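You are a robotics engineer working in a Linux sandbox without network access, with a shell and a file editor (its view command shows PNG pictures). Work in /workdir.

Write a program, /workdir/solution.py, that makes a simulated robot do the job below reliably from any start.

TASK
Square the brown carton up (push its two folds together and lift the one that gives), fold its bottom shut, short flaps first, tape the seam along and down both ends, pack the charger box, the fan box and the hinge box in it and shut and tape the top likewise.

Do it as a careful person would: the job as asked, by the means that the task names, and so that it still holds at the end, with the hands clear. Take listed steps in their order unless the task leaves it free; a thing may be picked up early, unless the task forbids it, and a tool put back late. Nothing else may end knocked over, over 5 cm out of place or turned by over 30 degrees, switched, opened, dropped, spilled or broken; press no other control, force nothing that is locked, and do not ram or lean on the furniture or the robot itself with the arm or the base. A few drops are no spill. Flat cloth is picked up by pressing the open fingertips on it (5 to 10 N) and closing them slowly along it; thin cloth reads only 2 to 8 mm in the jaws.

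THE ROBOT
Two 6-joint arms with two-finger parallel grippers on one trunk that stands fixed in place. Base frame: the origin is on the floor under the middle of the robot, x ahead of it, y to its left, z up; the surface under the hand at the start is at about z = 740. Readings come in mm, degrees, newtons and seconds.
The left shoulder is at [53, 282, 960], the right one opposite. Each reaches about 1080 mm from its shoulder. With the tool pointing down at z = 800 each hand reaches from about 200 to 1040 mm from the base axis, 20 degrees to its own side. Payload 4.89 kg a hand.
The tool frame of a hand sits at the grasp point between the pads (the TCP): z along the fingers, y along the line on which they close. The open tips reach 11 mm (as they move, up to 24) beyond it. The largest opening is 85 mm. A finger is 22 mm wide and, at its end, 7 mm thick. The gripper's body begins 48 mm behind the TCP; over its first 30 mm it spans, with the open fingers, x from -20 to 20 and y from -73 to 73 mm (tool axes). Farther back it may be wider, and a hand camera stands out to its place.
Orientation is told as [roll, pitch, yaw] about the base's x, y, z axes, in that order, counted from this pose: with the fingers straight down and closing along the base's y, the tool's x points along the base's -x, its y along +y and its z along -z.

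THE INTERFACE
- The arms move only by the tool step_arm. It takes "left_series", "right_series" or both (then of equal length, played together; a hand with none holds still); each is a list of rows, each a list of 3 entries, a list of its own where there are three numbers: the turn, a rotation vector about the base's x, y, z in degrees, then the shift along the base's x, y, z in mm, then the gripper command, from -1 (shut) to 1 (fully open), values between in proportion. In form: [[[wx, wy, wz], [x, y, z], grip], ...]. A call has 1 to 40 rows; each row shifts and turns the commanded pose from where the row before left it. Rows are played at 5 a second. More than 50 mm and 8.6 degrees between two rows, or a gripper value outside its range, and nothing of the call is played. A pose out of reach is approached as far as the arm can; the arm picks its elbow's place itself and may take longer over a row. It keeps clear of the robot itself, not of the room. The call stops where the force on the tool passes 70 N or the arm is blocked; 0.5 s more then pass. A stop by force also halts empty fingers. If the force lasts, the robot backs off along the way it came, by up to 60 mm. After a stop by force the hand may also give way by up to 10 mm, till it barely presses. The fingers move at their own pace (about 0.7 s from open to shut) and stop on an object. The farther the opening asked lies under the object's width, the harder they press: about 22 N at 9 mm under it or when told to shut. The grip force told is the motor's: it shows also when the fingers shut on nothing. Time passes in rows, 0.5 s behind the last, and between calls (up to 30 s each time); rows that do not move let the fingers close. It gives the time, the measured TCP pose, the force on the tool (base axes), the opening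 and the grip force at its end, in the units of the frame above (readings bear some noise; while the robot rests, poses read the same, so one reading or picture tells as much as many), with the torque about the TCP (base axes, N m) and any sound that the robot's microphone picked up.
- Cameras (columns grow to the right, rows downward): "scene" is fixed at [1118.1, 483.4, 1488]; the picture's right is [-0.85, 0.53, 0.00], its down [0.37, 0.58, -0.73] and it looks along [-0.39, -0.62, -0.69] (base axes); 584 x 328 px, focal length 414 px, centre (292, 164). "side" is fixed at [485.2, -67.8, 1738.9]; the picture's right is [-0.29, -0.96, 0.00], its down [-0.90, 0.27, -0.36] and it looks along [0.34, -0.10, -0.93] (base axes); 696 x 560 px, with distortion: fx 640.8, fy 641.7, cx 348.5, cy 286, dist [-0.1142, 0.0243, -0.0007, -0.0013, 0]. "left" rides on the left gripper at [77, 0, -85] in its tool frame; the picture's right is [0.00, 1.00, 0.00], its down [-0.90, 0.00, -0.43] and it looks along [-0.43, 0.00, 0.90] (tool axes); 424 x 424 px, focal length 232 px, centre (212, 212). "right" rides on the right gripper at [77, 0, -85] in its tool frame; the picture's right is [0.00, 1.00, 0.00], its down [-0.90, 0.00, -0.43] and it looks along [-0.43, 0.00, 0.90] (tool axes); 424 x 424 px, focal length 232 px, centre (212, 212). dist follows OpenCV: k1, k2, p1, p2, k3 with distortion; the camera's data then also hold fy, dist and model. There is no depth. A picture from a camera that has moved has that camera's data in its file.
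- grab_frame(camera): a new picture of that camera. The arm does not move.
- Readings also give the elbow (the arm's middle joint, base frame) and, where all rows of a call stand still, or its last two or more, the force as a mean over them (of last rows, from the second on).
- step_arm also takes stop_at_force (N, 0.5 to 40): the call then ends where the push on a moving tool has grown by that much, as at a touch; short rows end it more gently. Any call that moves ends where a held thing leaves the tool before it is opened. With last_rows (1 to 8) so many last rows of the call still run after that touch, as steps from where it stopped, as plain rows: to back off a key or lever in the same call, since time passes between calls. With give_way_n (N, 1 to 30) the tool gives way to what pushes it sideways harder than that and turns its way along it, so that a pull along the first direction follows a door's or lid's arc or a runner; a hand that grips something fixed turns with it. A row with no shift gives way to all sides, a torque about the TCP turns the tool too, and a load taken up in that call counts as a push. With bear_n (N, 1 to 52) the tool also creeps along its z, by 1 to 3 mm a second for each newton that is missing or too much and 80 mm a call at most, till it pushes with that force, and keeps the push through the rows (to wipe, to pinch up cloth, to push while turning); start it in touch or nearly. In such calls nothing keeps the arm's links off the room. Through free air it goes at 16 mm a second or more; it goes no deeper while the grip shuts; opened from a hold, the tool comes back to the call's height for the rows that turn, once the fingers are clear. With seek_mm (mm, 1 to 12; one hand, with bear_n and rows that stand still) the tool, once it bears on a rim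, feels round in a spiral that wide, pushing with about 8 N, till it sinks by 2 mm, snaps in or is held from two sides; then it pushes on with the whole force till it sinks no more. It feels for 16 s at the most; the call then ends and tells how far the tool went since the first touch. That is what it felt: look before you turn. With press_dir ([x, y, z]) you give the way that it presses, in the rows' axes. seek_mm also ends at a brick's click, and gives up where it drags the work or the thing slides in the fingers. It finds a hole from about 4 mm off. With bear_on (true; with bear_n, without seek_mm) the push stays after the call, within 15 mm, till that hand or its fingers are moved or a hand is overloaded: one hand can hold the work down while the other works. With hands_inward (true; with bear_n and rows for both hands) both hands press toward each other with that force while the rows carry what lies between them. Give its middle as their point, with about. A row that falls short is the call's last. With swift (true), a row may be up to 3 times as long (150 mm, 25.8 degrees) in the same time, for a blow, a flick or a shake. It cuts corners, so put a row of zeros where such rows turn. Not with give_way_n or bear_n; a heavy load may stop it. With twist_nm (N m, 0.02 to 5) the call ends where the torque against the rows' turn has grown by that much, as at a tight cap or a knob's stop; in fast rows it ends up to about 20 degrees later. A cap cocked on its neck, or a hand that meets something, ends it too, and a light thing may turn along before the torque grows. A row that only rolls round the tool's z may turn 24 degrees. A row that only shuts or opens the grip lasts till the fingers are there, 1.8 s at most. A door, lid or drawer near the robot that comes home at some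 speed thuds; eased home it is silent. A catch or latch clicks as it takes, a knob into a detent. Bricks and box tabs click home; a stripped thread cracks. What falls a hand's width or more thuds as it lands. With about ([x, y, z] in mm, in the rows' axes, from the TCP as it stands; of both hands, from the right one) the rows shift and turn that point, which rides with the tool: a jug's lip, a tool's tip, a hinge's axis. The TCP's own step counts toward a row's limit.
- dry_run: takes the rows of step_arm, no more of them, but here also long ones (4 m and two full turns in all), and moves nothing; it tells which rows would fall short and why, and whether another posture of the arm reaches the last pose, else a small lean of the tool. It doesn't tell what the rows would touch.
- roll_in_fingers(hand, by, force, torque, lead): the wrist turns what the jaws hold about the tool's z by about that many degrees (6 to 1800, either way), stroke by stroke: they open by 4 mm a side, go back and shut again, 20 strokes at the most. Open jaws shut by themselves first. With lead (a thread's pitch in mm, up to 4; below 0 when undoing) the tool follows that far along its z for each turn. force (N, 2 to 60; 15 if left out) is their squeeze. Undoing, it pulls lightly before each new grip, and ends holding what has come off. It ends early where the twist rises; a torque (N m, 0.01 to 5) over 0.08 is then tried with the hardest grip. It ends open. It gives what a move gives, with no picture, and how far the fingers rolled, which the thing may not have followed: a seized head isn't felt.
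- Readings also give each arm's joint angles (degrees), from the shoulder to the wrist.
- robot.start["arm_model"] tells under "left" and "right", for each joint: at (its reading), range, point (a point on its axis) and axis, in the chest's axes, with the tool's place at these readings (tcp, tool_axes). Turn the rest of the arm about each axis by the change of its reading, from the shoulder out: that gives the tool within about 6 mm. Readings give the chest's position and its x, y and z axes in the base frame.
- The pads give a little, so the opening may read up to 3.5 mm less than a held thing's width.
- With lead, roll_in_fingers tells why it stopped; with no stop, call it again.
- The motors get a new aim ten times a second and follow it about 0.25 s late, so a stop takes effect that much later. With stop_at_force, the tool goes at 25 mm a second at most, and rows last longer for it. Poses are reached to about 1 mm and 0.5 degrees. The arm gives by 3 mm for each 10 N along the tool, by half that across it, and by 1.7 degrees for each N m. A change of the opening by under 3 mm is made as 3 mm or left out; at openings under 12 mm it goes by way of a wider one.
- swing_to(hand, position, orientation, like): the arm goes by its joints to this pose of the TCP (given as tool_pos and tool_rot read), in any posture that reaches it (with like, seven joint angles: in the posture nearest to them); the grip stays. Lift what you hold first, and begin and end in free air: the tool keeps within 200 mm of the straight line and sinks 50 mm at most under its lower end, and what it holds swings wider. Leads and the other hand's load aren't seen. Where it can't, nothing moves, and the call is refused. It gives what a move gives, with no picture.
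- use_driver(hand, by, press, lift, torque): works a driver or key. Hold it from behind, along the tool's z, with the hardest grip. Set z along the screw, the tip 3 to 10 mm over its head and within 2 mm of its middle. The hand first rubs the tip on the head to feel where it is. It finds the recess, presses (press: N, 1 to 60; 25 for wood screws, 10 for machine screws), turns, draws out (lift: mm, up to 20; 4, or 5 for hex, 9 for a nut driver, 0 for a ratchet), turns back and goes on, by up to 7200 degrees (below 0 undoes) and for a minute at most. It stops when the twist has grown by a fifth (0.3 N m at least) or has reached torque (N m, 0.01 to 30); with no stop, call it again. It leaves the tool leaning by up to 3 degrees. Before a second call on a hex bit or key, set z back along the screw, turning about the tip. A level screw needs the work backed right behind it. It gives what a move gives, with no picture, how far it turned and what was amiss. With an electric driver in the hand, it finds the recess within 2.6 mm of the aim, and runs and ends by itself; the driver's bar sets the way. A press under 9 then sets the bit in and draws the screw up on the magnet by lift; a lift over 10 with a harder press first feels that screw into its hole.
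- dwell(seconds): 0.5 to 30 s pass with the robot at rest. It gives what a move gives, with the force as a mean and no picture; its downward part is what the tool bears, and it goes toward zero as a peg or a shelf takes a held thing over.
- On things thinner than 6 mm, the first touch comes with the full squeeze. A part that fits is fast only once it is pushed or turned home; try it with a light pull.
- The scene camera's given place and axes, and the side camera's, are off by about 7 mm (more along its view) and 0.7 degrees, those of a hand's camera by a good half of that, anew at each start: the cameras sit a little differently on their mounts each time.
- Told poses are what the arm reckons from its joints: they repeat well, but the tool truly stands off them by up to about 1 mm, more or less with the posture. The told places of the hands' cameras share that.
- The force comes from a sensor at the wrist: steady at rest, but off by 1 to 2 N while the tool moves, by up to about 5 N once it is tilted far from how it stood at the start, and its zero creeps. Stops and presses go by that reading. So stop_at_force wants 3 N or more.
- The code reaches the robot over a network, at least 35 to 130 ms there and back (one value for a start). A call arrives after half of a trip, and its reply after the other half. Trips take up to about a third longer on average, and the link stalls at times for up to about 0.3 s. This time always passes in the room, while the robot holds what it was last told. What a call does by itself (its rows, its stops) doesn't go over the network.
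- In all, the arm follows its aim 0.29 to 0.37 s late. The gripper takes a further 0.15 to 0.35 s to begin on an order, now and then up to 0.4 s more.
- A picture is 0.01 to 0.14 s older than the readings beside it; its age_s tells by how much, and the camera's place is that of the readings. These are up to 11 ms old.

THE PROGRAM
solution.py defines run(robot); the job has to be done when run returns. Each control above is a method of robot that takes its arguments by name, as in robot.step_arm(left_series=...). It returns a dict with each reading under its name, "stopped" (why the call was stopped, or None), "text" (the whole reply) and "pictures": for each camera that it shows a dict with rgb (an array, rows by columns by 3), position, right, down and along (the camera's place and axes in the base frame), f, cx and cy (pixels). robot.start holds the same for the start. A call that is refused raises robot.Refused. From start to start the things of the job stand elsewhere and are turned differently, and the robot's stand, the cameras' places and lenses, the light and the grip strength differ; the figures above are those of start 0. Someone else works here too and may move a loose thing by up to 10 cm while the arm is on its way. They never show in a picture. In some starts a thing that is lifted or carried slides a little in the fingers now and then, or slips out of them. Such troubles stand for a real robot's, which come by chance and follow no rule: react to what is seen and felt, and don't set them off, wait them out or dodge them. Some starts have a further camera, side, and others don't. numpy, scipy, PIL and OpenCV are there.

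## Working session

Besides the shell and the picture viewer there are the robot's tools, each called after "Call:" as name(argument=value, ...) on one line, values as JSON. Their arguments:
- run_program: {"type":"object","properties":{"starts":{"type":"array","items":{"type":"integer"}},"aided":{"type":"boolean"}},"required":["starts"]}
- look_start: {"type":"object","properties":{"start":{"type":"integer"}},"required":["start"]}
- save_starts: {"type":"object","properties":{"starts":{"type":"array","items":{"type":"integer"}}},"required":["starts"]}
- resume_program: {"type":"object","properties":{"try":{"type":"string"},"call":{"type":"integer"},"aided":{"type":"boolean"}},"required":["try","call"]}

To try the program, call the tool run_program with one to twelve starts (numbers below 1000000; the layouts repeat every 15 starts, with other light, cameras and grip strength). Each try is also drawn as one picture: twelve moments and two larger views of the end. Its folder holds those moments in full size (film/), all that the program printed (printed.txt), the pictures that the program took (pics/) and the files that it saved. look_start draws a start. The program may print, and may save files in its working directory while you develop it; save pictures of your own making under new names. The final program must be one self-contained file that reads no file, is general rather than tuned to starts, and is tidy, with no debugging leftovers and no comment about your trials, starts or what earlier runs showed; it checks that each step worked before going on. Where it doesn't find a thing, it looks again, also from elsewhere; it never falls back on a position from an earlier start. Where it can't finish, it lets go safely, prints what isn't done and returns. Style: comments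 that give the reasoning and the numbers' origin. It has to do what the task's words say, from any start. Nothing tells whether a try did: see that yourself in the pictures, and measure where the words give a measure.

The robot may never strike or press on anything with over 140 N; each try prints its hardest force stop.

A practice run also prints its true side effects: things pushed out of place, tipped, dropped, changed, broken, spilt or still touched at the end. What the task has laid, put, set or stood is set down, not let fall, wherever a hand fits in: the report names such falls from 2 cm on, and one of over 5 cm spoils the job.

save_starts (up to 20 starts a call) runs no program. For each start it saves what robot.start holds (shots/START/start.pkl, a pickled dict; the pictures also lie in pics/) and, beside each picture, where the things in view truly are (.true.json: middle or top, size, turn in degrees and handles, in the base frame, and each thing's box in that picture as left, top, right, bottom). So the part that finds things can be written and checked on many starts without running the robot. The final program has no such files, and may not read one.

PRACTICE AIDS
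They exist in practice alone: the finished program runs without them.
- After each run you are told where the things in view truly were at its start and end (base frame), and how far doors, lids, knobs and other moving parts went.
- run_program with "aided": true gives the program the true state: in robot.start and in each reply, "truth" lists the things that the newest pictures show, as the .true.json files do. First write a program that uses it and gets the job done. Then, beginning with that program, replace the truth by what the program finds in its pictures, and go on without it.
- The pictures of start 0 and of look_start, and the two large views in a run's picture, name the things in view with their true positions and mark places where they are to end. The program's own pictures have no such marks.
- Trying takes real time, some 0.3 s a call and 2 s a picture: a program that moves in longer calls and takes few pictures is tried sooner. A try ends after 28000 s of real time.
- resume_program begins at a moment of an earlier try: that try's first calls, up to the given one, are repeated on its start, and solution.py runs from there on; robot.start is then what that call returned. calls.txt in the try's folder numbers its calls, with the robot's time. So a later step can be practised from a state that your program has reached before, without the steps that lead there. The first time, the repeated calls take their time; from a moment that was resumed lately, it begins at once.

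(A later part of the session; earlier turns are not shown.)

```bash
cd /workdir; cat src/e_things.py src/f_poses.py src/g_bench.py
```

```text
# ---------------------------------------------------------------- the things

class Shape(NamedTuple):
    """What is seen of a thing: convex parts of one colour, in its own frame, which stands on the bench."""
    colour: str
    parts: list
    top: float                      # the height of its main outline
    period: int = 360               # it looks the same after this turn


def disc(x, y, z, radius):
    return np.array([vec(x, y, z) + radius * heading(angle) for angle in range(0, 360, 15)])


# The carton, as measured.  Its frame has x along the long walls and y across them.
BOARD = 3.3
LONG, WIDE = 220.0, 150.0           # inside
HALF_LONG, HALF_WIDE = LONG / 2 + BOARD, WIDE / 2 + BOARD
SHORT_HINGE, LONG_HINGE = 47.0, 51.0        # from the walls' middle to the creases of the flaps
FLAP = 76.0
RIM = LONG_HINGE + BOARD / 2        # from the walls' middle to a shut face
ON_FLAPS = LONG_HINGE + FLAP        # height of the middle when it stands on its open flaps
FLOOR = 2 * BOARD + 0.7             # from the bench to the top of the bottom's short flaps

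# Flat, it is two layers, each a long and a short wall with their flaps; the origin is the left fold.
FLAT = Shape('brown', [cuboid((0, -ON_FLAPS, 0), (LONG, ON_FLAPS, 3.3)),
                       cuboid((LONG, -123, 3), (LONG + WIDE, 123, 6)),
                       cuboid((0, -123, 4), (WIDE, 123, 8)),
                       cuboid((WIDE, -ON_FLAPS, 9), (LONG + WIDE, ON_FLAPS, 12.6))], 8)

# The boxes, in the order of packing: the biggest lies lowest.  Only the top of the white one is
# brighter than the bench.
BOX_SIZE = {'charger box': vec(100, 55, 36), 'fan box': vec(80, 56, 24), 'hinge box': vec(85, 42, 26)}
BOX_COLOUR = {'charger box': 'white', 'fan box': 'blue', 'hinge box': 'yellow'}


def box_shape(name, size):
    foot = size[2] if BOX_COLOUR[name] == 'white' else 0
    return Shape(BOX_COLOUR[name], [cuboid((-size[0] / 2, -size[1] / 2, foot), size * (0.5, 0.5, 1))], size[2], 180)


# The tape gun lies on its side.  Its frame has the origin in the middle of the handle, x toward the
# roller and z along the roller's axle.  The handle and the hub of the roll are red.
GUN_MIDDLE = 29.0                   # height of the handle's middle over the bench
ROLLER, ROLLER_RADIUS = vec(235.4, -33.7, 0), 11.0
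HANDLE = np.vstack([cuboid((-56, -11, -11), (64, 11, 11)), cuboid((-53, -5, -18), (61, 5, 18))])
HUB = disc(129.2, 27.5, 24.5, 36.4)
GUN = Shape('red', [HANDLE + GUN_MIDDLE * Z, HUB + GUN_MIDDLE * Z], 48)


def fit_on_bench(view, shape, guess, likenesses=None):
    """The level pose near `guess` at which the shape is seen, and how well it agrees (1 at best)."""
    size = np.ptp(np.vstack(shape.parts), axis=0).max()

    def model(k):
        pose = Pose.level(*k, guess.p[2])
        return [pose.at(part) for part in shape.parts]

    fits = [view.fit(likeness, model, (*guess.p[:2], guess.yaw), (6, 6, 700 / size), 0.7)
            for likeness in likenesses or view.likenesses(shape.colour)]
    found, agreement = max(fits, key=lambda fit: fit[1])
    return Pose.level(*found, guess.p[2]), agreement


def search_bench(view, shape, low=(540, -800), high=(1120, 300), yaws=None):
    """Looks for a low thing anywhere between two corners, by laying its plan over a map of its colour."""
    step = 4.0
    plan = np.vstack(shape.parts)[:, :2]
    middle = vec(*(plan.min(axis=0) + plan.max(axis=0)) / 2, 0)
    reach = int(np.linalg.norm(plan - middle[:2], axis=1).max() / step) + 5
    likenesses = view.likenesses(shape.colour)
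    charts = [view.from_above(likeness, low, high, TABLE + shape.top, step) for likeness in likenesses]
    found = []
    for yaw in range(0, shape.period, 10) if yaws is None else yaws:
        inside = np.zeros((2 * reach + 1,) * 2, np.uint8)
        for part in shape.parts:
            cells = ((part - middle) @ turn(Z, yaw).T)[:, 1::-1] / step + reach
            cv2.fillConvexPoly(inside, cv2.convexHull(np.round(cells * 16).astype(np.int32)), 1, shift=4)
        rim = cv2.dilate(inside, np.ones((7, 7))) - inside
        for likeness, chart in zip(likenesses, charts):
            score = cv2.filter2D(chart, -1, inside / inside.sum() - rim / rim.sum(), borderType=cv2.BORDER_CONSTANT)
            place = low + step * vec(*np.unravel_index(score.argmax(), score.shape))
            found.append((score.max(), Pose.placing(middle, vec(*place, TABLE), turn(Z, yaw)), likeness))
    found.sort(key=lambda item: -item[0])
    return max((fit_on_bench(view, shape, pose, [likeness]) for _, pose, likeness in found[:5]), key=lambda fit: fit[1])


def step_along_x(view, low, high):
    """The x, between two corners, at which the bench's level turns lighter across the whole strip."""
    plain = np.where(view.hidden | (np.linalg.norm(view.chroma, axis=2) > 0.15), np.nan, view.bright)
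    chart = view.from_above(plain.astype(np.float32), low, high, TABLE, 2.0, np.nan)
    rise = np.nan_to_num(chart[4:] - chart[:-4]).clip(-0.2, 0.2).mean(axis=1)
    return low[0] + 2.0 * (rise.argmax() + 2)


class Stance(NamedTuple):
    """How the opened carton rests: standing or lying, and which of its two ends (lower or nearer first) are shut."""
    standing: bool
    shut: tuple
    ajar: bool = False              # the long flaps of the shut top have sprung half way back

    def reach(self, end):
        return RIM if self.shut[end] else ON_FLAPS

    @property
    def depth(self):
        """From the middle of the walls down to the bench."""
        return self.reach(0) if self.standing else HALF_WIDE

    @property
    def height(self):
        """From the middle of the walls up to the top."""
        return self.reach(1) if self.standing else HALF_WIDE

    def with_top(self, shut, ajar=False):
        return Stance(True, (self.shut[0], shut), ajar)

    def tipped(self):
        """After a quarter turn that takes its upper side away from the robot."""
        return Stance(not self.standing, self.shut if self.standing else self.shut[::-1])

    def parts(self, skew=0.0):
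        """Four walls with their open flaps and the shut ends, with the end walls `skew` degrees out of square."""
        def span(short):
            return [RIM if shut else ON_FLAPS - 4 * short for shut in self.shut]

        parts = [cuboid((-HALF_LONG, side * WIDE / 2, -span(0)[0]), (HALF_LONG, side * HALF_WIDE, span(0)[1])) for side in (-1, 1)]
        parts += [cuboid((side * LONG / 2, -HALF_WIDE, -span(1)[0]), (side * HALF_LONG, HALF_WIDE, span(1)[1])) for side in (-1, 1)]
        parts += [cuboid((-HALF_LONG, -HALF_WIDE, z), (HALF_LONG, HALF_WIDE, z)) for z, shut in zip((-RIM, RIM), self.shut) if shut]
        parts += [np.array([vec(x, side * HALF_WIDE, RIM) + tilted(Z, -side * Y, 50) * radius for x in (-HALF_LONG, HALF_LONG) for radius in (0, FLAP)])
                  for side in (-1, 1) if self.ajar]
        c, s = cos_sin(skew)
        axes = (np.eye(3) if self.standing else turn(X, -90)) @ np.column_stack([X, vec(-s, c, 0), Z])
        return [part @ axes.T + self.depth * (1 if self.standing else c) * Z for part in parts]


TUBE = Stance(False, (False, False))        # as it lies when it has just been opened
PACKING = Stance(True, (True, False))


def fit_carton(view, stance, guess, skew=0.0):
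    """The carton's level pose, its skew and the agreement.  Only a tube with both ends open can be skew."""
    count = 3 if any(stance.shut) else 4

    def model(k):
        pose = Pose.level(*k[:3])
        return [pose.at(part) for part in stance.parts(*k[3:])]

    found, agreement = view.fit(view.likenesses('brown')[0], model, (*guess.p[:2], guess.yaw, skew)[:count], (8, 8, 4, 4)[:count])
    return Pose.level(*found[:3]), sum(found[3:]), agreement


def outline_points(pose, low, high):
    """Points at most a centimetre apart round a rectangle on the bench."""
    corners = [vec(low[0], low[1], 0), vec(high[0], low[1], 0), vec(high[0], high[1], 0), vec(low[0], high[1], 0)]
    return pose.at(np.vstack([np.linspace(a, b, int(np.linalg.norm(b - a) / 10) + 2) for a, b in zip(corners, np.roll(corners, 1, 0))]))


def clearance(points, pose, low, high):
    """How far the nearest point lies outside a rectangle on the bench; below 0 it lies that far inside."""
    local = pose.local(points)[:, :2]
    beyond = np.maximum(low - local, local - high)
    return (np.linalg.norm(beyond.clip(0), axis=1) + beyond.max(axis=1).clip(None, 0)).min()


# ---------------------------------------------------------------- poses at the carton
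# Each takes `middle`, the middle of the carton's walls with x along it (pointing to the robot's right) and y across
# it (away from the robot).

CLASP_GAP = 60.0


def clasping(hand, middle, pitch, half):
    """Two spread fingertips on an end wall, `half` from the middle, pitched about the carton's length.

    At pitch 0 they point down, below 0 away from the robot.  Leaning in by 25 degrees keeps the body of
    the gripper off the flaps.
    """
    inward = X if hand == 'left' else -X
    axes = tool_axes(tilted(tilted(-Z, -Y, pitch), inward, 25), -inward)
    return middle @ Pose.placing(vec(-11, 0, tip_length(CLASP_GAP)), -inward * half, axes)


def folding(middle, hinge, axes, angle, radius, gap=SHUT):
    """A fingertip on the outer face of the flap at `hinge`, bent in by `angle`, at `radius` from its crease.

    Of an open hand it is the finger on the flap's side.
    """
    outward = np.sign(hinge[0]) * X if abs(hinge[0]) > LONG / 2 else np.sign(hinge[1]) * Y
    face = tilted(outward, Z, angle)
    aside, thick = (np.sign(axes[:, 1] @ outward) * (gap / 2 + 3.5), 3.5) if gap else (0, 7)
    stand_off = BOARD / 2 + 11 * abs(axes[:, 0] @ face) + thick * abs(axes[:, 1] @ face)
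    tip = hinge + tilted(Z, -outward, angle) * radius + face * stand_off
    return middle @ Pose.placing(vec(0, aside, tip_length(gap)), tip, axes)


def short_flap(hand, middle, angle, radius):
    """The left hand, shut, leans well out; the right one is open, so that it comes to rest on both short flaps."""
    if hand == 'left':
        return folding(middle, vec(-HALF_LONG + BOARD / 2, -20, SHORT_HINGE), tool_axes(tilted(-Z, X, 38), -X), angle, radius)
    return folding(middle, vec(HALF_LONG - BOARD / 2, -32, SHORT_HINGE), tool_axes(-Z, -Y), angle, radius, OPEN)


def tucking(hand, middle, angle):
    """A shut hand on its short flap.  Half way it leans out, off the other hand; deep in it stands upright, off the crease."""
    outward = -X if hand == 'left' else X
    axes = tool_axes(tilted(-Z, -outward, np.interp(angle, (0, 70, 110, 150), (0, 18, 18, 4))), outward)
    return folding(middle, outward * (HALF_LONG - BOARD / 2) + SHORT_HINGE * Z, axes, angle, np.interp(angle, (0, 90), (60, 52)))


def long_flap(hand, middle, angle, radius):
    """The left hand takes the far flap and the right one the near flap, each leaning away from the other."""
    if hand == 'left':
        away = unit(Y - X)
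        return folding(middle, vec(0, HALF_WIDE - BOARD / 2, LONG_HINGE), tool_axes(tilted(-Z, -away, 45), away), angle, radius)
    return folding(middle, vec(0, -HALF_WIDE + BOARD / 2, LONG_HINGE), tool_axes(tilted(-Z, Y, 20), -Y), angle, radius)


HOLD_GAP = 66.0


def holding_down(middle):
    """The left hand with a finger on each long flap, leaning out of the gun's way.  Farther left, the roller's push would tip the carton."""
    return middle @ Pose.placing(vec(11, 0, tip_length(HOLD_GAP)), vec(-20, 0, RIM), tool_axes(tilted(-Z, X, 30), -X))


def gun_in_hand(slant=47.0, ahead=35.0, up=3.0):
    """The gun's frame in the tool's: its length is `slant` off the fingers, which hold it at (ahead, 0, up)."""
    length = tilted(Z, X, slant)
    return Pose.placing(vec(ahead, 0, up), np.zeros(3), np.column_stack([length, -Y, np.cross(length, -Y)]))


def on_handle(gun):
    """The right hand on the gun that lies on the bench."""
    return gun @ (gun_in_hand().inverse() + GUN_MIDDLE * Z)


def brought_round(gun, first_yaw):
    """How the gun is to lie between the jaws.

    The room's wall can be as near as y = -795.  Where the forearm would come near that, or the wrist's roll to its
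    end, the hand comes turned and the jaws bring the gun round, by at most 20 degrees from `first_yaw`.
    """
    neck = 64 * X
    guns = [Pose.placing(neck, gun.at(neck), turn(Z, gun.yaw + off)) for off in (0, -5, 5, -10, 10, -15, 15, -20, 20)
            if abs(gun.yaw + off - first_yaw) < max(21, abs(gun.yaw - first_yaw) + 1)]
    guns = [gun for gun in guns if reaches('right', on_handle(gun), on_handle(gun) - 70 * on_handle(gun).R[:, 2])]
    if not guns:
        raise Trouble('the tape gun is out of reach')
    return max(guns, key=lambda gun: min(-715, forearm_end(on_handle(gun))[1]))


def off_wall(pose):
    """Higher up, things stand out from that wall, so there the right forearm keeps another 30 mm from it."""
    return pose + Y * max(0, -685 - forearm_end(pose)[1]) if joints_for('right', pose) is not None else pose


def backed_off(pose):
    return off_wall(pose + (50 * Z - 70 * pose.R[:, 2]))


def rolling(middle, held, point, rise):
    """The roller's middle at a point by the seam, with the handle `rise` degrees up from the left."""
    length, side = -tilted(-X, Z, rise), tilted(Z, X, rise)
    gun = Pose.placing(ROLLER, point, np.column_stack([length, side, np.cross(length, side)]))
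    return middle @ gun @ held.inverse()


def on_box(foot, size, side=1):
    """The upright right hand across a box, with the tips 9 mm over its foot and the camera toward `side` of its length."""
    return foot @ Pose(vec(0, 0, 9 + tip_length(size[1])), tool_axes(-Z, side * X))


def dragging(point):
    """The left hand's shut tips on a far point.  Leaning away from the shoulder gains 150 mm of reach.

    The camera is on top, but 15 degrees aside: right on top the wrist's roll is at its end.
    """
    away = unit((point - SHOULDER * (1, -1, 1)) * (1, 1, 0))
    axes = tool_axes(tilted(-Z, away, 45), Z) @ turn(Z, 15)
    return Pose.placing(vec(-11, -7 * np.sign(axes[2, 1]), tip_length(SHUT)), point, axes)


# ---------------------------------------------------------------- the job

HIGH = 1045.0                       # at this height the fingertips clear the carton on its flaps, 994 high
PARKED = {'left': Pose(vec(600, 130, HIGH), tool_axes(-Z, -X)), 'right': Pose(vec(600, -500, HIGH), tool_axes(-Z, -X))}
SURE = {'brown': 0.8, 'red': 0.68, 'white': 0.8, 'blue': 0.6, 'yellow': 0.6}     # least agreement of a true find
TRIES = 3


class Bench:
    """What the robot knows of the bench and how it finds out."""

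    def __init__(self, robot):
        self.robot, self.arms = robot, Arms(robot)
        self.lens = {}              # hand: (shift, colour cast) of its camera
        self.boxes = {}             # name: pose, of the boxes that lie on the bench
        self.carton = self.gun = self.gun_yaw = self.last_view = None
        self.stance = None          # None while the carton is flat
        self.filled = FLOOR         # how high over the bench the next box comes to lie
        self.stack = 0              # how high the boxes in the carton may reach, with the one last let go there
        self.put_down = None        # how to put down what the right hand holds
        self.attempt = 0            # how often the step at hand has failed
        self.row = None             # y of the row in which the boxes lie at first
        self.edge = self.back = None    # x of the bench's front edge and of the leaflet that stands behind the work

    def picture(self, hand):
        return self.robot.grab_frame(camera=hand)['pictures'][hand]

    def look(self, hand, pose=None, **other):
        """A picture from the hand as it stands, or from `pose` while the other hand goes where `other` says."""
        if pose is not None:
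            self.arms.travel(**{hand: pose}, **other)
        self.arms.settle(*([hand, *other] if pose is not None else []))
        self.last_view = View(self.picture(hand), *self.lens[hand])
        return self.last_view

    def rise(self, *hands):
        """Takes the hands straight up to the height at which they can travel."""
        low = {hand: Z * (HIGH - self.arms.aim[hand].p[2]) for hand in hands if self.arms.aim[hand].p[2] < HIGH - 5}
        if low:
            self.arms.shift(**low)

    def find(self, name, shape, hand, poses, view=None, **limits):
        """Searches the view at hand and then those from one pose after the other."""
        for pose in ([None] if view else []) + [pose for pose in poses if reaches(hand, pose)]:
            found, agreement = search_bench(view if pose is None else self.look(hand, pose), shape, **limits)
            if agreement > SURE[shape.colour]:
                return found
        raise Trouble(f'the {name} is not to be seen')

    def close_in(self, name, shape, pose, hover):
        """Takes the right hand to hover(pose) and looks, again and again till the thing is where it was expected."""
        for _ in range(TRIES + 1):
            view = self.look('right', hover(pose))
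            expected, pose = pose, self.find(name, shape, 'right', self.overviews(pose.p[1]), view)
            if np.linalg.norm(pose.p - expected.p) < 12 and abs(wrap(pose.yaw - expected.yaw, shape.period)) < 8:
                return Pose.level(*pose.p[:2], expected.yaw + wrap(pose.yaw - expected.yaw, shape.period))
        raise Trouble(f'the {name} does not keep its place')

    def overviews(self, y):
        return [off_wall(watching(vec(x, y + aside, TABLE), 520, 19)) for x, aside in ((765, 0), (765, 110), (765, -90), (860, 0), (680, 0))]

    def find_flat(self, view=None):
        self.carton = self.find('flat carton', FLAT, 'right', self.overviews(-340), view, yaws=range(-140, -39, 10))

    def find_box(self, name, view=None):
        self.boxes[name] = self.find(name, box_shape(name, BOX_SIZE[name]), 'left', self.overviews(20), view)

    def survey(self):
        """Calibrates both hand cameras and finds all the things from above."""
        poses = {'left': self.overviews(20)[0], 'right': self.overviews(-430)[0]}
        self.arms.settle(*HANDS)
        self.arms.travel(**poses)
        self.arms.settle(*HANDS)
        views = {}
        for hand in HANDS:
            picture = self.picture(hand)
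            self.lens[hand] = camera_shift([picture, self.robot.start['pictures'][hand]]), View(picture).cast
            views[hand] = View(picture, *self.lens[hand])
        self.edge = step_along_x(views['right'], (545, -600), (720, -150))
        self.back = step_along_x(views['right'], (self.edge + 320, -450), (self.edge + 480, -150))
        self.find_flat(views['right'])
        self.gun = self.find('tape gun', GUN, 'right', self.overviews(-560), views['right'])
        self.gun_yaw = self.gun.yaw
        for name in BOX_SIZE:
            self.find_box(name, views['left'])
        self.row = np.mean([box.p[1] for box in self.boxes.values()])

    def obstacles(self):
        """Points round everything on the bench that the carton must not be put on."""
        points = [outline_points(pose, -BOX_SIZE[name][:2] / 2, BOX_SIZE[name][:2] / 2) for name, pose in self.boxes.items()]
        points += [outline_points(self.gun, (-56, -11), (250, 11)), outline_points(self.gun, (85, -30), (175, 80))]
        return np.vstack(points + [np.linspace((self.back, -500, TABLE), (self.back, -60, TABLE), 45)])

    def middle(self):
        return self.carton + self.stance.depth * Z

    def carton_in(self, view, stance, skew=0.0):
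        if stance == PACKING and self.stack:        # the boxes in it are not brown
            view = view.without(self.carton.at(cuboid((-64, -34, 0), (64, 34, self.stack))))
        return fit_carton(view, stance, self.carton, skew)

    def see_carton(self, *stances, held=False, skew=0.0):
        """Looks at the carton from above and takes the stance that agrees best; gives the skew.

        The left hand gets out of the way unless it holds the flaps.
        """
        self.rise(*HANDS[held:])
        for distance, slant, yaw in ((340, 14, 0), (400, 24, 20), (420, 20, 0), (340, 14, 0)):
            top = vec(*self.carton.p[:2].clip((650, -400), (850, -120)), TABLE + stances[0].depth + stances[0].height - 40)
            view = self.look('right', watching(top, distance, slant, yaw + 35 * held), **({} if held else {'left': PARKED['left']}))
            fits = [(*self.carton_in(view, stance, skew), stance) for stance in stances]
            pose, found_skew, agreement, stance = max(fits, key=lambda fit: fit[2])
            moved = np.linalg.norm(pose.p - self.carton.p)
            if agreement > 0.6:
                self.carton = Pose.level(*pose.p[:2], wrap(pose.yaw + 60, 180) - 60)
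            if agreement > SURE['brown'] and moved < 70:
                self.stance = stance
                return found_skew
        raise Trouble('the carton is not as it should be')
```

```bash
cd /workdir; cat src/h_square.py src/i_turn.py src/j_fold.py
```

```text
MOST_SKEW = 16.0                    # from here the clasp and the short flaps bring the walls square


class Squaring(Bench):
    """From the flat carton to a square tube that lies with the bottom's flaps toward the robot."""

    def turning_spot(self):
        """Where the carton is tipped: both arms reach all through the quarter turn at x 725 to 760 and yaw -80."""
        points = self.obstacles()
        spots = [Pose.level(np.clip(self.edge + 105, 725, 760), y, -80) for y in range(-250, -331, -10)]
        return max(spots, key=lambda spot: min(20, clearance(points, spot, (-HALF_LONG, -135), (HALF_LONG, 135)),
                                               clearance(points, spot, (-165, -45), (165, 45))))

    def opening_room(self, flat, points, goal):
        """The least clearance for opening the flat carton where it lies, and how far along it the tube is to go."""
        slide = float(np.clip(flat.local(goal.p)[0] - LONG / 2, 0, 130))
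        return min(clearance(points, flat, (0, -ON_FLAPS), (LONG + WIDE, ON_FLAPS)) + 10,
                   clearance(points, flat, (-32, -20), (LONG + WIDE + 36, 20)),                 # the two fingers
                   clearance(points, flat, (slide - 45, -ON_FLAPS), (LONG, ON_FLAPS))), slide   # the overbent wall

    def opening_place(self):
        """The best pose for the flat carton that it can be slid to without pushing anything."""
        points, goal, flat = self.obstacles(), self.turning_spot(), self.carton

        def cost(place):
            room, slide = self.opening_room(place, points, goal)
            tube = place.at((slide + LONG / 2, 0, 0))
            return (8 * max(0, 12 - room) + 1.5 * abs(place.yaw + 80) + 0.5 * abs(tube[0] - goal.p[0] - 10)
                    + 0.5 * abs(tube[1] - goal.p[1]) + 0.05 * np.linalg.norm(place.p - flat.p)
                    + 1000 * (not reaches('left', self.finger('left', place, -9, 0), self.finger('left', place, -9, 70))))

        def pushes(place):
            gaps = [clearance(points, pose, (0, -ON_FLAPS), (LONG + WIDE, ON_FLAPS)) for pose in self.sliding(flat, place)]
            return max(0, min(gaps[0], 4) - min(gaps))

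        places = [Pose.level(x, y, yaw) for x in np.arange(self.edge + 70, 801, 10) for y in range(-260, -19, 10)
                  for yaw in range(-92, -67, 4)]
        best = min(sorted(places, key=cost)[:150], key=lambda place: cost(place) + 8 * pushes(place))
        return flat if cost(flat) < cost(best) + 15 else best

    @staticmethod
    def sliding(start, goal):
        """The flat carton's poses on its way, with its middle on a straight line."""
        middle = vec((LONG + WIDE) / 2, 0, 0)
        return [Pose.placing(middle, point, turn(Z, yaw))
                for point, yaw in zip(np.linspace(start.at(middle), goal.at(middle), 9), np.linspace(start.yaw, goal.yaw, 9))]

    @staticmethod
    def finger(hand, flat, along, height, lean=4.5):
        """Shut fingers `height` over the bench, with the edge of their tips that faces the flat carton at `along`.

        Both point a little to the right.  So they push on the ends of the long walls, and the folds give from
        15 N on; upright they meet the corners of the short walls, which need 25 N or jam.
        """
        outward = -X if hand == 'left' else X
        axes = turn(Y, -lean) @ tool_axes(tilted(-Z, Y, 15), outward)
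        height += 22 * cos_sin(lean)[1] * (hand == 'left')
        return flat @ Pose.placing(vec(-11, 0, tip_length(SHUT)), vec(along, 0, height), axes)

    def slide_flat(self, goal):
        """Drags the flat carton under two fingertips: their rubber holds it better than the bench does."""
        def fingers(height):
            return {'left': self.finger('left', self.carton, 70, height, 30), 'right': self.finger('right', self.carton, 290, height, 0)}

        arms = self.arms
        arms.gap = dict.fromkeys(HANDS, SHUT)
        arms.travel(**fingers(75))
        arms.approach(**fingers(18))
        arms.move(**fingers(18), still=6, bear_n=6, press_dir=[0, 0, -1])
        grips = {hand: self.carton.inverse() @ arms.aim[hand] for hand in HANDS}
        arms.move(**{hand: [pose @ grips[hand] for pose in self.sliding(self.carton, goal)] for hand in HANDS},
                  step=12, swing=3, bear_n=6, press_dir=[0, 0, -1])
        arms.shift(left=60 * Z, right=60 * Z)
        self.carton = goal

    def lay_out(self):
        """Leaves the flat carton, freshly seen, where both of its folds are free and within reach."""
        for _ in range(TRIES):
            goal = self.opening_place()
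            if goal is not self.carton:
                self.slide_flat(goal)
            self.rise('left')
            over = watching(self.carton.at((LONG / 2 + WIDE / 2, 0, 0)), 330, 10, self.carton.yaw + 90)
            self.find_flat(self.look('right', over, left=PARKED['left']))
            if np.linalg.norm(self.carton.p - goal.p) < 10 and abs(self.carton.yaw - goal.yaw) < 4:
                return

    def take_between(self):
        """Sets a finger on the bench beside each fold and closes in; gives the heights at which they met the bench."""
        arms, flat, floor = self.arms, self.carton, {}
        arms.gap = dict.fromkeys(HANDS, SHUT)
        start = {'left': self.finger('left', flat, -9, 0), 'right': self.finger('right', flat, LONG + WIDE + 13, 0)}
        arms.travel(**{hand: start[hand] + 70 * Z for hand in HANDS})
        arms.approach(touch=6, **{hand: start[hand] + 7 * Z for hand in HANDS})
        for hand in HANDS:
            if not arms.move(**{hand: start[hand] - 8 * Z}, step=2, touch=4) or arms.aim[hand].p[2] > start[hand].p[2] + 4.5:
                raise Trouble('a finger did not come down on the bench beside the fold')
            floor[hand] = arms.aim[hand].p[2] - start[hand].p[2]
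        arms.shift(right=1.5 * Z)
        if not arms.shift(right=-45 * flat.R[:, 0], step=3, touch=8):
            raise Trouble('the flat carton is not between the fingers')
        self.carton = flat - 9 * flat.R[:, 0]
        return floor

    def open_tube(self):
        """Pushes the folds together and lifts the right one as it gives; gives the pose of the left fold.

        The right fold swings about the crease of the long wall that lies on the bench.  Until it is well up the
        finger aims inside that arc: the two arms together push with 1.3 N for each mm of that squeeze.
        """
        def on_fold(frame, angle, squeeze=0.0):
            c, s = cos_sin(angle)
            return self.finger('right', frame, LONG + WIDE * c - squeeze, floor['right'] + WIDE * s - 3.5, np.interp(angle, (15, 40), (4.5, 0)))

        def stop(frame, lean):
            return self.finger('left', frame, 0, floor['left'], lean)

        slide = self.opening_room(self.carton, self.obstacles(), self.turning_spot())[1]
        floor = self.take_between()
        arms, flat, along, squeeze = self.arms, self.carton, self.carton.R[:, 0], 23 + 4 * self.attempt
        self.stance, self.carton = TUBE, flat + (LONG / 2 + 60) * along
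        arms.move(left=[stop(flat, 4.5)] * 3, right=[on_fold(flat, angle, squeeze) for angle in (2.7, 6, 12)], step=3)
        arms.move(right=[on_fold(flat, 25, 11), on_fold(flat, 40, 4)], step=8, still=2)
        if arms.force('right') @ along > 21:            # opened, it pushes back with 10 N here; as a plate, with 30
            arms.move(right=[on_fold(flat, 25), on_fold(flat, 10), on_fold(flat, 2, -8)], step=10)
            raise Trouble('the folds do not give')
        course = [(flat + share * slide * along, angle, lean) for angle, lean, share in ((55, 7, 0.3), (70, 12, 0.7), (80, 18, 1))]
        arms.move(left=[stop(frame, lean) for frame, _, lean in course], right=[on_fold(frame, angle) for frame, angle, _ in course], step=10, swing=4)
        flat = course[-1][0]
        arms.move(right=[on_fold(flat, angle) for angle in (65, 50, 35, 25)] + [on_fold(flat, 15, -2)], step=20)
        arms.move(left=[arms.aim['left'] + (20 * Z - 8 * along), arms.aim['left'] + (150 * Z - 18 * along)],
                  right=[arms.aim['right'], arms.aim['right'] + (30 * Z + 25 * along)])
        return flat

    def overbend(self, flat):
        """A crease keeps 0.6 of its deepest bend, so the walls go over to their stop at 135 degrees to stay square.

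        Meanwhile the left hand, in the mouth of the tube, pins the lowest flap to the bench.
        """
        arms, across = self.arms, flat.R[:, 1]
        arms.gap, self.carton = {'left': 40, 'right': SHUT}, flat + LONG / 2 * flat.R[:, 0]
        axes = tool_axes(tilted(-Z, Y, 45), -Y)
        pin = flat @ Pose.placing(vec(11, 0, tip_length(40)), vec(130, -112, BOARD), axes)
        arms.travel(left=pin + (150 * Z - 70 * across))
        arms.move(left=pin + (20 * Z - 40 * across))
        arms.approach(left=pin + 7 * Z)
        if not arms.move(left=pin - 8 * Z, step=2, touch=6) or arms.aim['left'].p[2] > pin.p[2] + 5:
            raise Trouble('the tube has not opened')
        arms.shift(left=-4 * Z)

        def on_wall(angle):
            c, s = cos_sin(angle)
            radius, face = np.interp(angle, (75, 110), (146, 130)), BOARD * (angle > 75)
            return self.finger('right', flat, LONG + radius * c + face * s, radius * s - face * c + 2.5, 0)

        arms.move(right=[on_wall(angle) for angle in range(15, 126, 10)], step=20)
        arms.move(right=[on_wall(angle) for angle in (130, 135, 140)], step=2, touch=4)
        arms.note(self.robot.dwell(seconds=10))
        arms.move(right=[on_wall(angle) for angle in range(125, 64, -10)], step=20)
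        arms.move(left=[arms.aim['left'] + 10 * Z, arms.aim['left'] + (40 * Z - 70 * across)],
                  right=[arms.aim['right'] + 25 * flat.R[:, 0], arms.aim['right'] + (60 * Z + 40 * flat.R[:, 0])])

    def square_up(self):
        skew = 90 if self.stance is None else self.see_carton(TUBE, skew=50)
        if skew > 70:
            if self.attempt:
                self.stance = None
                self.find_flat()
            self.lay_out()
            self.overbend(self.open_tube())
        elif skew > MOST_SKEW:
            flat = self.carton - (LONG + WIDE * cos_sin(skew)[1]) / 2 * self.carton.R[:, 0]
            self.arms.travel(right=self.finger('right', flat, LONG + WIDE + 15, 200, 0))
            self.arms.approach(right=self.finger('right', flat, LONG + WIDE + 15, 45, 0))
            self.overbend(flat)
        if abs(self.see_carton(TUBE)) > MOST_SKEW:
            raise Trouble('the tube is not square')


class Turning(Squaring):
    """Tips and carries the carton between both hands, which press on its end walls."""

    either = None                   # the two stances that the carton may be in, till a quarter turn has been looked at

    def clasp_move(self, course, **options):
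        """Moves both hands through (middle, pitch, half) triples."""
        return self.arms.move(**{hand: [clasping(hand, *point) for point in course] for hand in HANDS}, **options)

    @staticmethod
    def hover(carton):
        """Over both ends at the height for travel or, if the right arm falls short of that, a little nearer and more across."""
        for ease in range(7):
            hover = Pose.level(carton.p[0] - 6 * ease, carton.p[1], carton.yaw - 3 * ease, HIGH - 25), -28, 165
            if joints_for('right', clasping('right', *hover)) is not None:
                break
        return hover

    def come_to_clasp(self, pitch):
        middle = self.middle()
        self.arms.gap = dict.fromkeys(HANDS, CLASP_GAP)
        self.arms.travel(**{hand: clasping(hand, *self.hover(self.carton)) for hand in HANDS})
        if self.clasp_move([(middle + 70 * Z, (pitch - 28) / 2, 160), (middle + 15 * Z, pitch, 140), (middle, pitch, 128)], touch=14):
            raise Trouble('something is in the way beside the carton')

    def clasp(self, pitch):
        """Closes in till the walls are pressed with 7 to 12 N, some ten times the empty carton's weight."""
        middle, arms = self.middle(), self.arms
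        self.clasp_move([(middle, pitch, 126)])
        arms.settle(*HANDS)
        before = arms.force('right') - arms.force('left')
        for half in HALF_LONG - vec(3.5, 5, 6.5, 8):
            self.clasp_move([(middle, pitch, half)], step=6, still=2)
            if (arms.force('right') - arms.force('left') - before) @ middle.R[:, 0] / 2 > 7:
                return half
        raise Trouble('the carton is not between the hands')

    def set_down(self, goal, pitch, half):
        """Lowers the carton from 8 mm up till it touches, and loosens the hands."""
        self.carton = goal
        self.clasp_move([(self.middle() - 6 * Z, pitch, half)], step=2, touch=5)
        height = np.mean([self.arms.aim[hand].p[2] - clasping(hand, self.middle(), pitch, half).p[2] for hand in HANDS])
        self.clasp_move([(self.middle() + height * Z, pitch, 126)], step=6)

    def tip(self):
        """A quarter turn, the upper side away from the robot.  The arms allow pitches from -60 to 30."""
        half, start, goal, tipped = self.clasp(-60), self.carton, self.turning_spot(), self.stance.tipped()
        course = []
        for share in np.linspace(0, 1, 16):
            c, s = cos_sin(90 * share)
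            height = TABLE + self.stance.depth * c + tipped.depth * s + 8       # its lowest edge stays 8 mm up
            course.append((Pose.level(*(start.p + (goal.p - start.p) * share)[:2],
                                      start.yaw + (goal.yaw - start.yaw) * share, height), 90 * share - 60, half))
        self.clasp_move(course, step=20, swing=6.5)
        self.stance = tipped
        self.set_down(goal, 30, half)

    def carry(self, goal, lift):
        half, depth = self.clasp(-20), self.stance.depth
        course = [(Pose.level(*place), -20, half) for place in
                  np.linspace((*self.carton.p[:2], self.carton.yaw, TABLE + depth + lift), (*goal.p[:2], goal.yaw, TABLE + depth + lift), 8)]
        self.clasp_move(course + [(goal + (depth + 8) * Z, -20, half)], step=20, swing=6)
        self.set_down(goal, -20, half)

    def leave_clasp(self):
        self.clasp_move([(self.middle() + 20 * Z, -20, 150), self.hover(self.carton)])

    def working_spot(self):
        """Where the flaps are folded and taped.  The seam runs aslant, so that the gun gets down both ends."""
        points, near = self.obstacles(), max(715, self.edge + 115)
        spots = [Pose.level(x, y, yaw) for x in np.arange(near, 786, 10) for y in range(-220, -281, -10) for yaw in (-38, -42, -46)]
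        spots = [spot for spot in spots if reaches('left', *(tucking('left', spot + self.stance.depth * Z, angle) for angle in (0, 100, 160)))
                 and self.hover(spot)[0].p[0] == spot.p[0]]
        return max(spots, key=lambda spot: 6 * min(20, clearance(points, spot, (-HALF_LONG, -HALF_WIDE), (HALF_LONG, HALF_WIDE)))
                   - 0.5 * (spot.p[0] - near) - 0.5 * abs(spot.p[1] + 230) - abs(spot.yaw + 42))

    def tip_to(self, stance):
        """Tips the carton at the turning spot, and looks after each quarter turn, till it rests as wanted."""
        if self.attempt:
            self.see_carton(*self.either or [self.stance])
        for _ in range(2 + TRIES):
            self.either = None
            if self.stance == stance:
                return
            spot = self.turning_spot()
            if np.linalg.norm(self.carton.p - spot.p) > 60 or abs(self.carton.yaw - spot.yaw) > 15:
                self.come_to_clasp(-20)
                self.carry(spot, 45)
            else:
                self.come_to_clasp(-60)
            self.either = self.stance.tipped(), self.stance
            self.tip()
            self.leave_clasp()
            self.see_carton(*self.either)
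        raise Trouble('the carton does not go over')

    def bring_to_work(self, lift):
        spot = self.working_spot()
        self.come_to_clasp(-20)
        self.carry(spot, lift)
        self.leave_clasp()
        self.see_carton(self.stance)
        if np.linalg.norm(self.carton.p - spot.p) > 25 or abs(self.carton.yaw - spot.yaw) > 8:
            raise Trouble('the carton has not come along')

    def stand_bottom_up(self):
        self.tip_to(TUBE.tipped())
        self.bring_to_work(45)

    def turn_over(self):
        self.tip_to(PACKING)


class Folding(Turning):
    """Shuts the upper end of the standing carton.  A flap takes about 4 N, and springs half way back."""

    def come_beside(self, poses):
        """Brings hands from above to these poses, beside upright flaps."""
        arms = self.arms
        arms.shift(**{hand: Z * max(0, pose.p[2] + 50 - arms.aim[hand].p[2]) for hand, pose in poses.items()})
        arms.travel(**{hand: pose + 50 * Z for hand, pose in poses.items()})
        arms.approach(**poses)

    def tuck_short_flaps(self):
        """In the empty tube they can be bent right in, and then stay level by themselves."""
        arms, middle = self.arms, self.middle()

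        def tuck(angles, **options):
            return arms.move(**{hand: [tucking(hand, middle, angle) for angle in angles] for hand in HANDS}, **options)

        arms.gap = dict.fromkeys(HANDS, SHUT)
        self.come_beside({hand: tucking(hand, middle, -18) for hand in HANDS})
        tuck(range(0, 141, 10), step=10)
        tuck((150, 160 + 5 * self.attempt), step=4, touch=6)
        arms.note(self.robot.dwell(seconds=5))
        tuck(range(140, 59, -20), step=20)

    def hold_short_flaps(self):
        """Folds both at once, so that the pushes cancel; the right hand's two fingers end on one flap each."""
        arms, middle = self.arms, self.middle()
        arms.gap = {'left': SHUT, 'right': OPEN}
        self.come_beside({hand: short_flap(hand, middle, -15, 62) for hand in HANDS})
        # The left flap leads, and its finger slides toward the crease to make room.
        course = ((0, 63, 0), (22, 63, 20), (45, 63, 40), (70, 50, 50), (90, 35, 60), (92, 35, 78), (92, 35, 97))
        arms.move(left=[short_flap('left', middle, angle, radius) for angle, radius, _ in course],
                  right=[short_flap('right', middle, angle, 65) for _, _, angle in course], step=8)

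    def bend_long_flaps(self, hands, angles, **options):
        return self.arms.move(**{hand: [long_flap(hand, self.middle(), angle, 58) for angle in angles] for hand in hands}, **options)

    def fold_long_flaps(self, *hands):
        self.arms.shift(**{hand: -100 * self.arms.aim[hand].R[:, 2] for hand in hands})
        self.arms.gap.update(dict.fromkeys(hands, SHUT))
        self.come_beside({hand: long_flap(hand, self.middle(), -22, 62) for hand in hands})
        if self.bend_long_flaps(hands, range(-10, 51, 10), step=5, touch=14):
            raise Trouble('a long flap jams')
        self.bend_long_flaps(hands, (60, 70, 80, 92), step=8)

    def keep_pressing(self, pose):
        """The left hand bears down at this pose, and goes on doing so whatever the right one does."""
        self.arms.move(left=pose - 2 * Z, still=8, bear_n=15, press_dir=[0, 0, -1], bear_on=True)

    def release_long_flaps(self):
        """They spring half way back, which still keeps the short flaps down."""
        self.bend_long_flaps(HANDS, (75, 60, 45), step=15)
        self.arms.shift(left=50 * Z, right=Z * (HIGH - self.arms.aim['right'].p[2]))

    def see_top(self):
        self.see_carton(self.stance.with_top(True, ajar=True), self.stance.with_top(True), self.stance.with_top(False))

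    def hold_down(self):
        """The left hand comes down on both long flaps; its height and a picture tell that they are shut.

        Half open, their edges are 48 mm apart, so the hand comes wide open and narrows once they are well down.
        """
        if not self.stance.shut[1]:
            raise Trouble('the long flaps stand up')
        arms, hold = self.arms, holding_down(self.middle())
        arms.gap['left'] = OPEN
        arms.travel(left=hold + 75 * Z, right=PARKED['right'])
        arms.move(left=hold + 14 * Z, step=8)
        arms.gap['left'] = HOLD_GAP
        arms.move(left=hold + 3 * Z, step=3)
        self.keep_pressing(hold)
        if abs(arms.pose('left').p[2] - hold.p[2]) > 7:
            raise Trouble('the flaps do not come down')
        self.see_carton(self.stance.with_top(True), held=True)
        if abs(self.carton.local(hold.p)[1]) > 14:
            raise Trouble('the fingers are not on one flap each')

    def fold(self):
        """Short flaps, long flaps; it ends with the left hand holding them."""
        if self.attempt:
            self.see_top()
        if not self.stance.shut[1]:
            if self.stance.shut[0]:
                self.hold_short_flaps()
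                for hand in HANDS:
                    self.fold_long_flaps(hand)
            else:                   # the empty tube stands on its flaps, which a push from one side would bend
                self.tuck_short_flaps()
                self.fold_long_flaps(*HANDS)
            self.release_long_flaps()
            self.see_top()
        self.hold_down()
```

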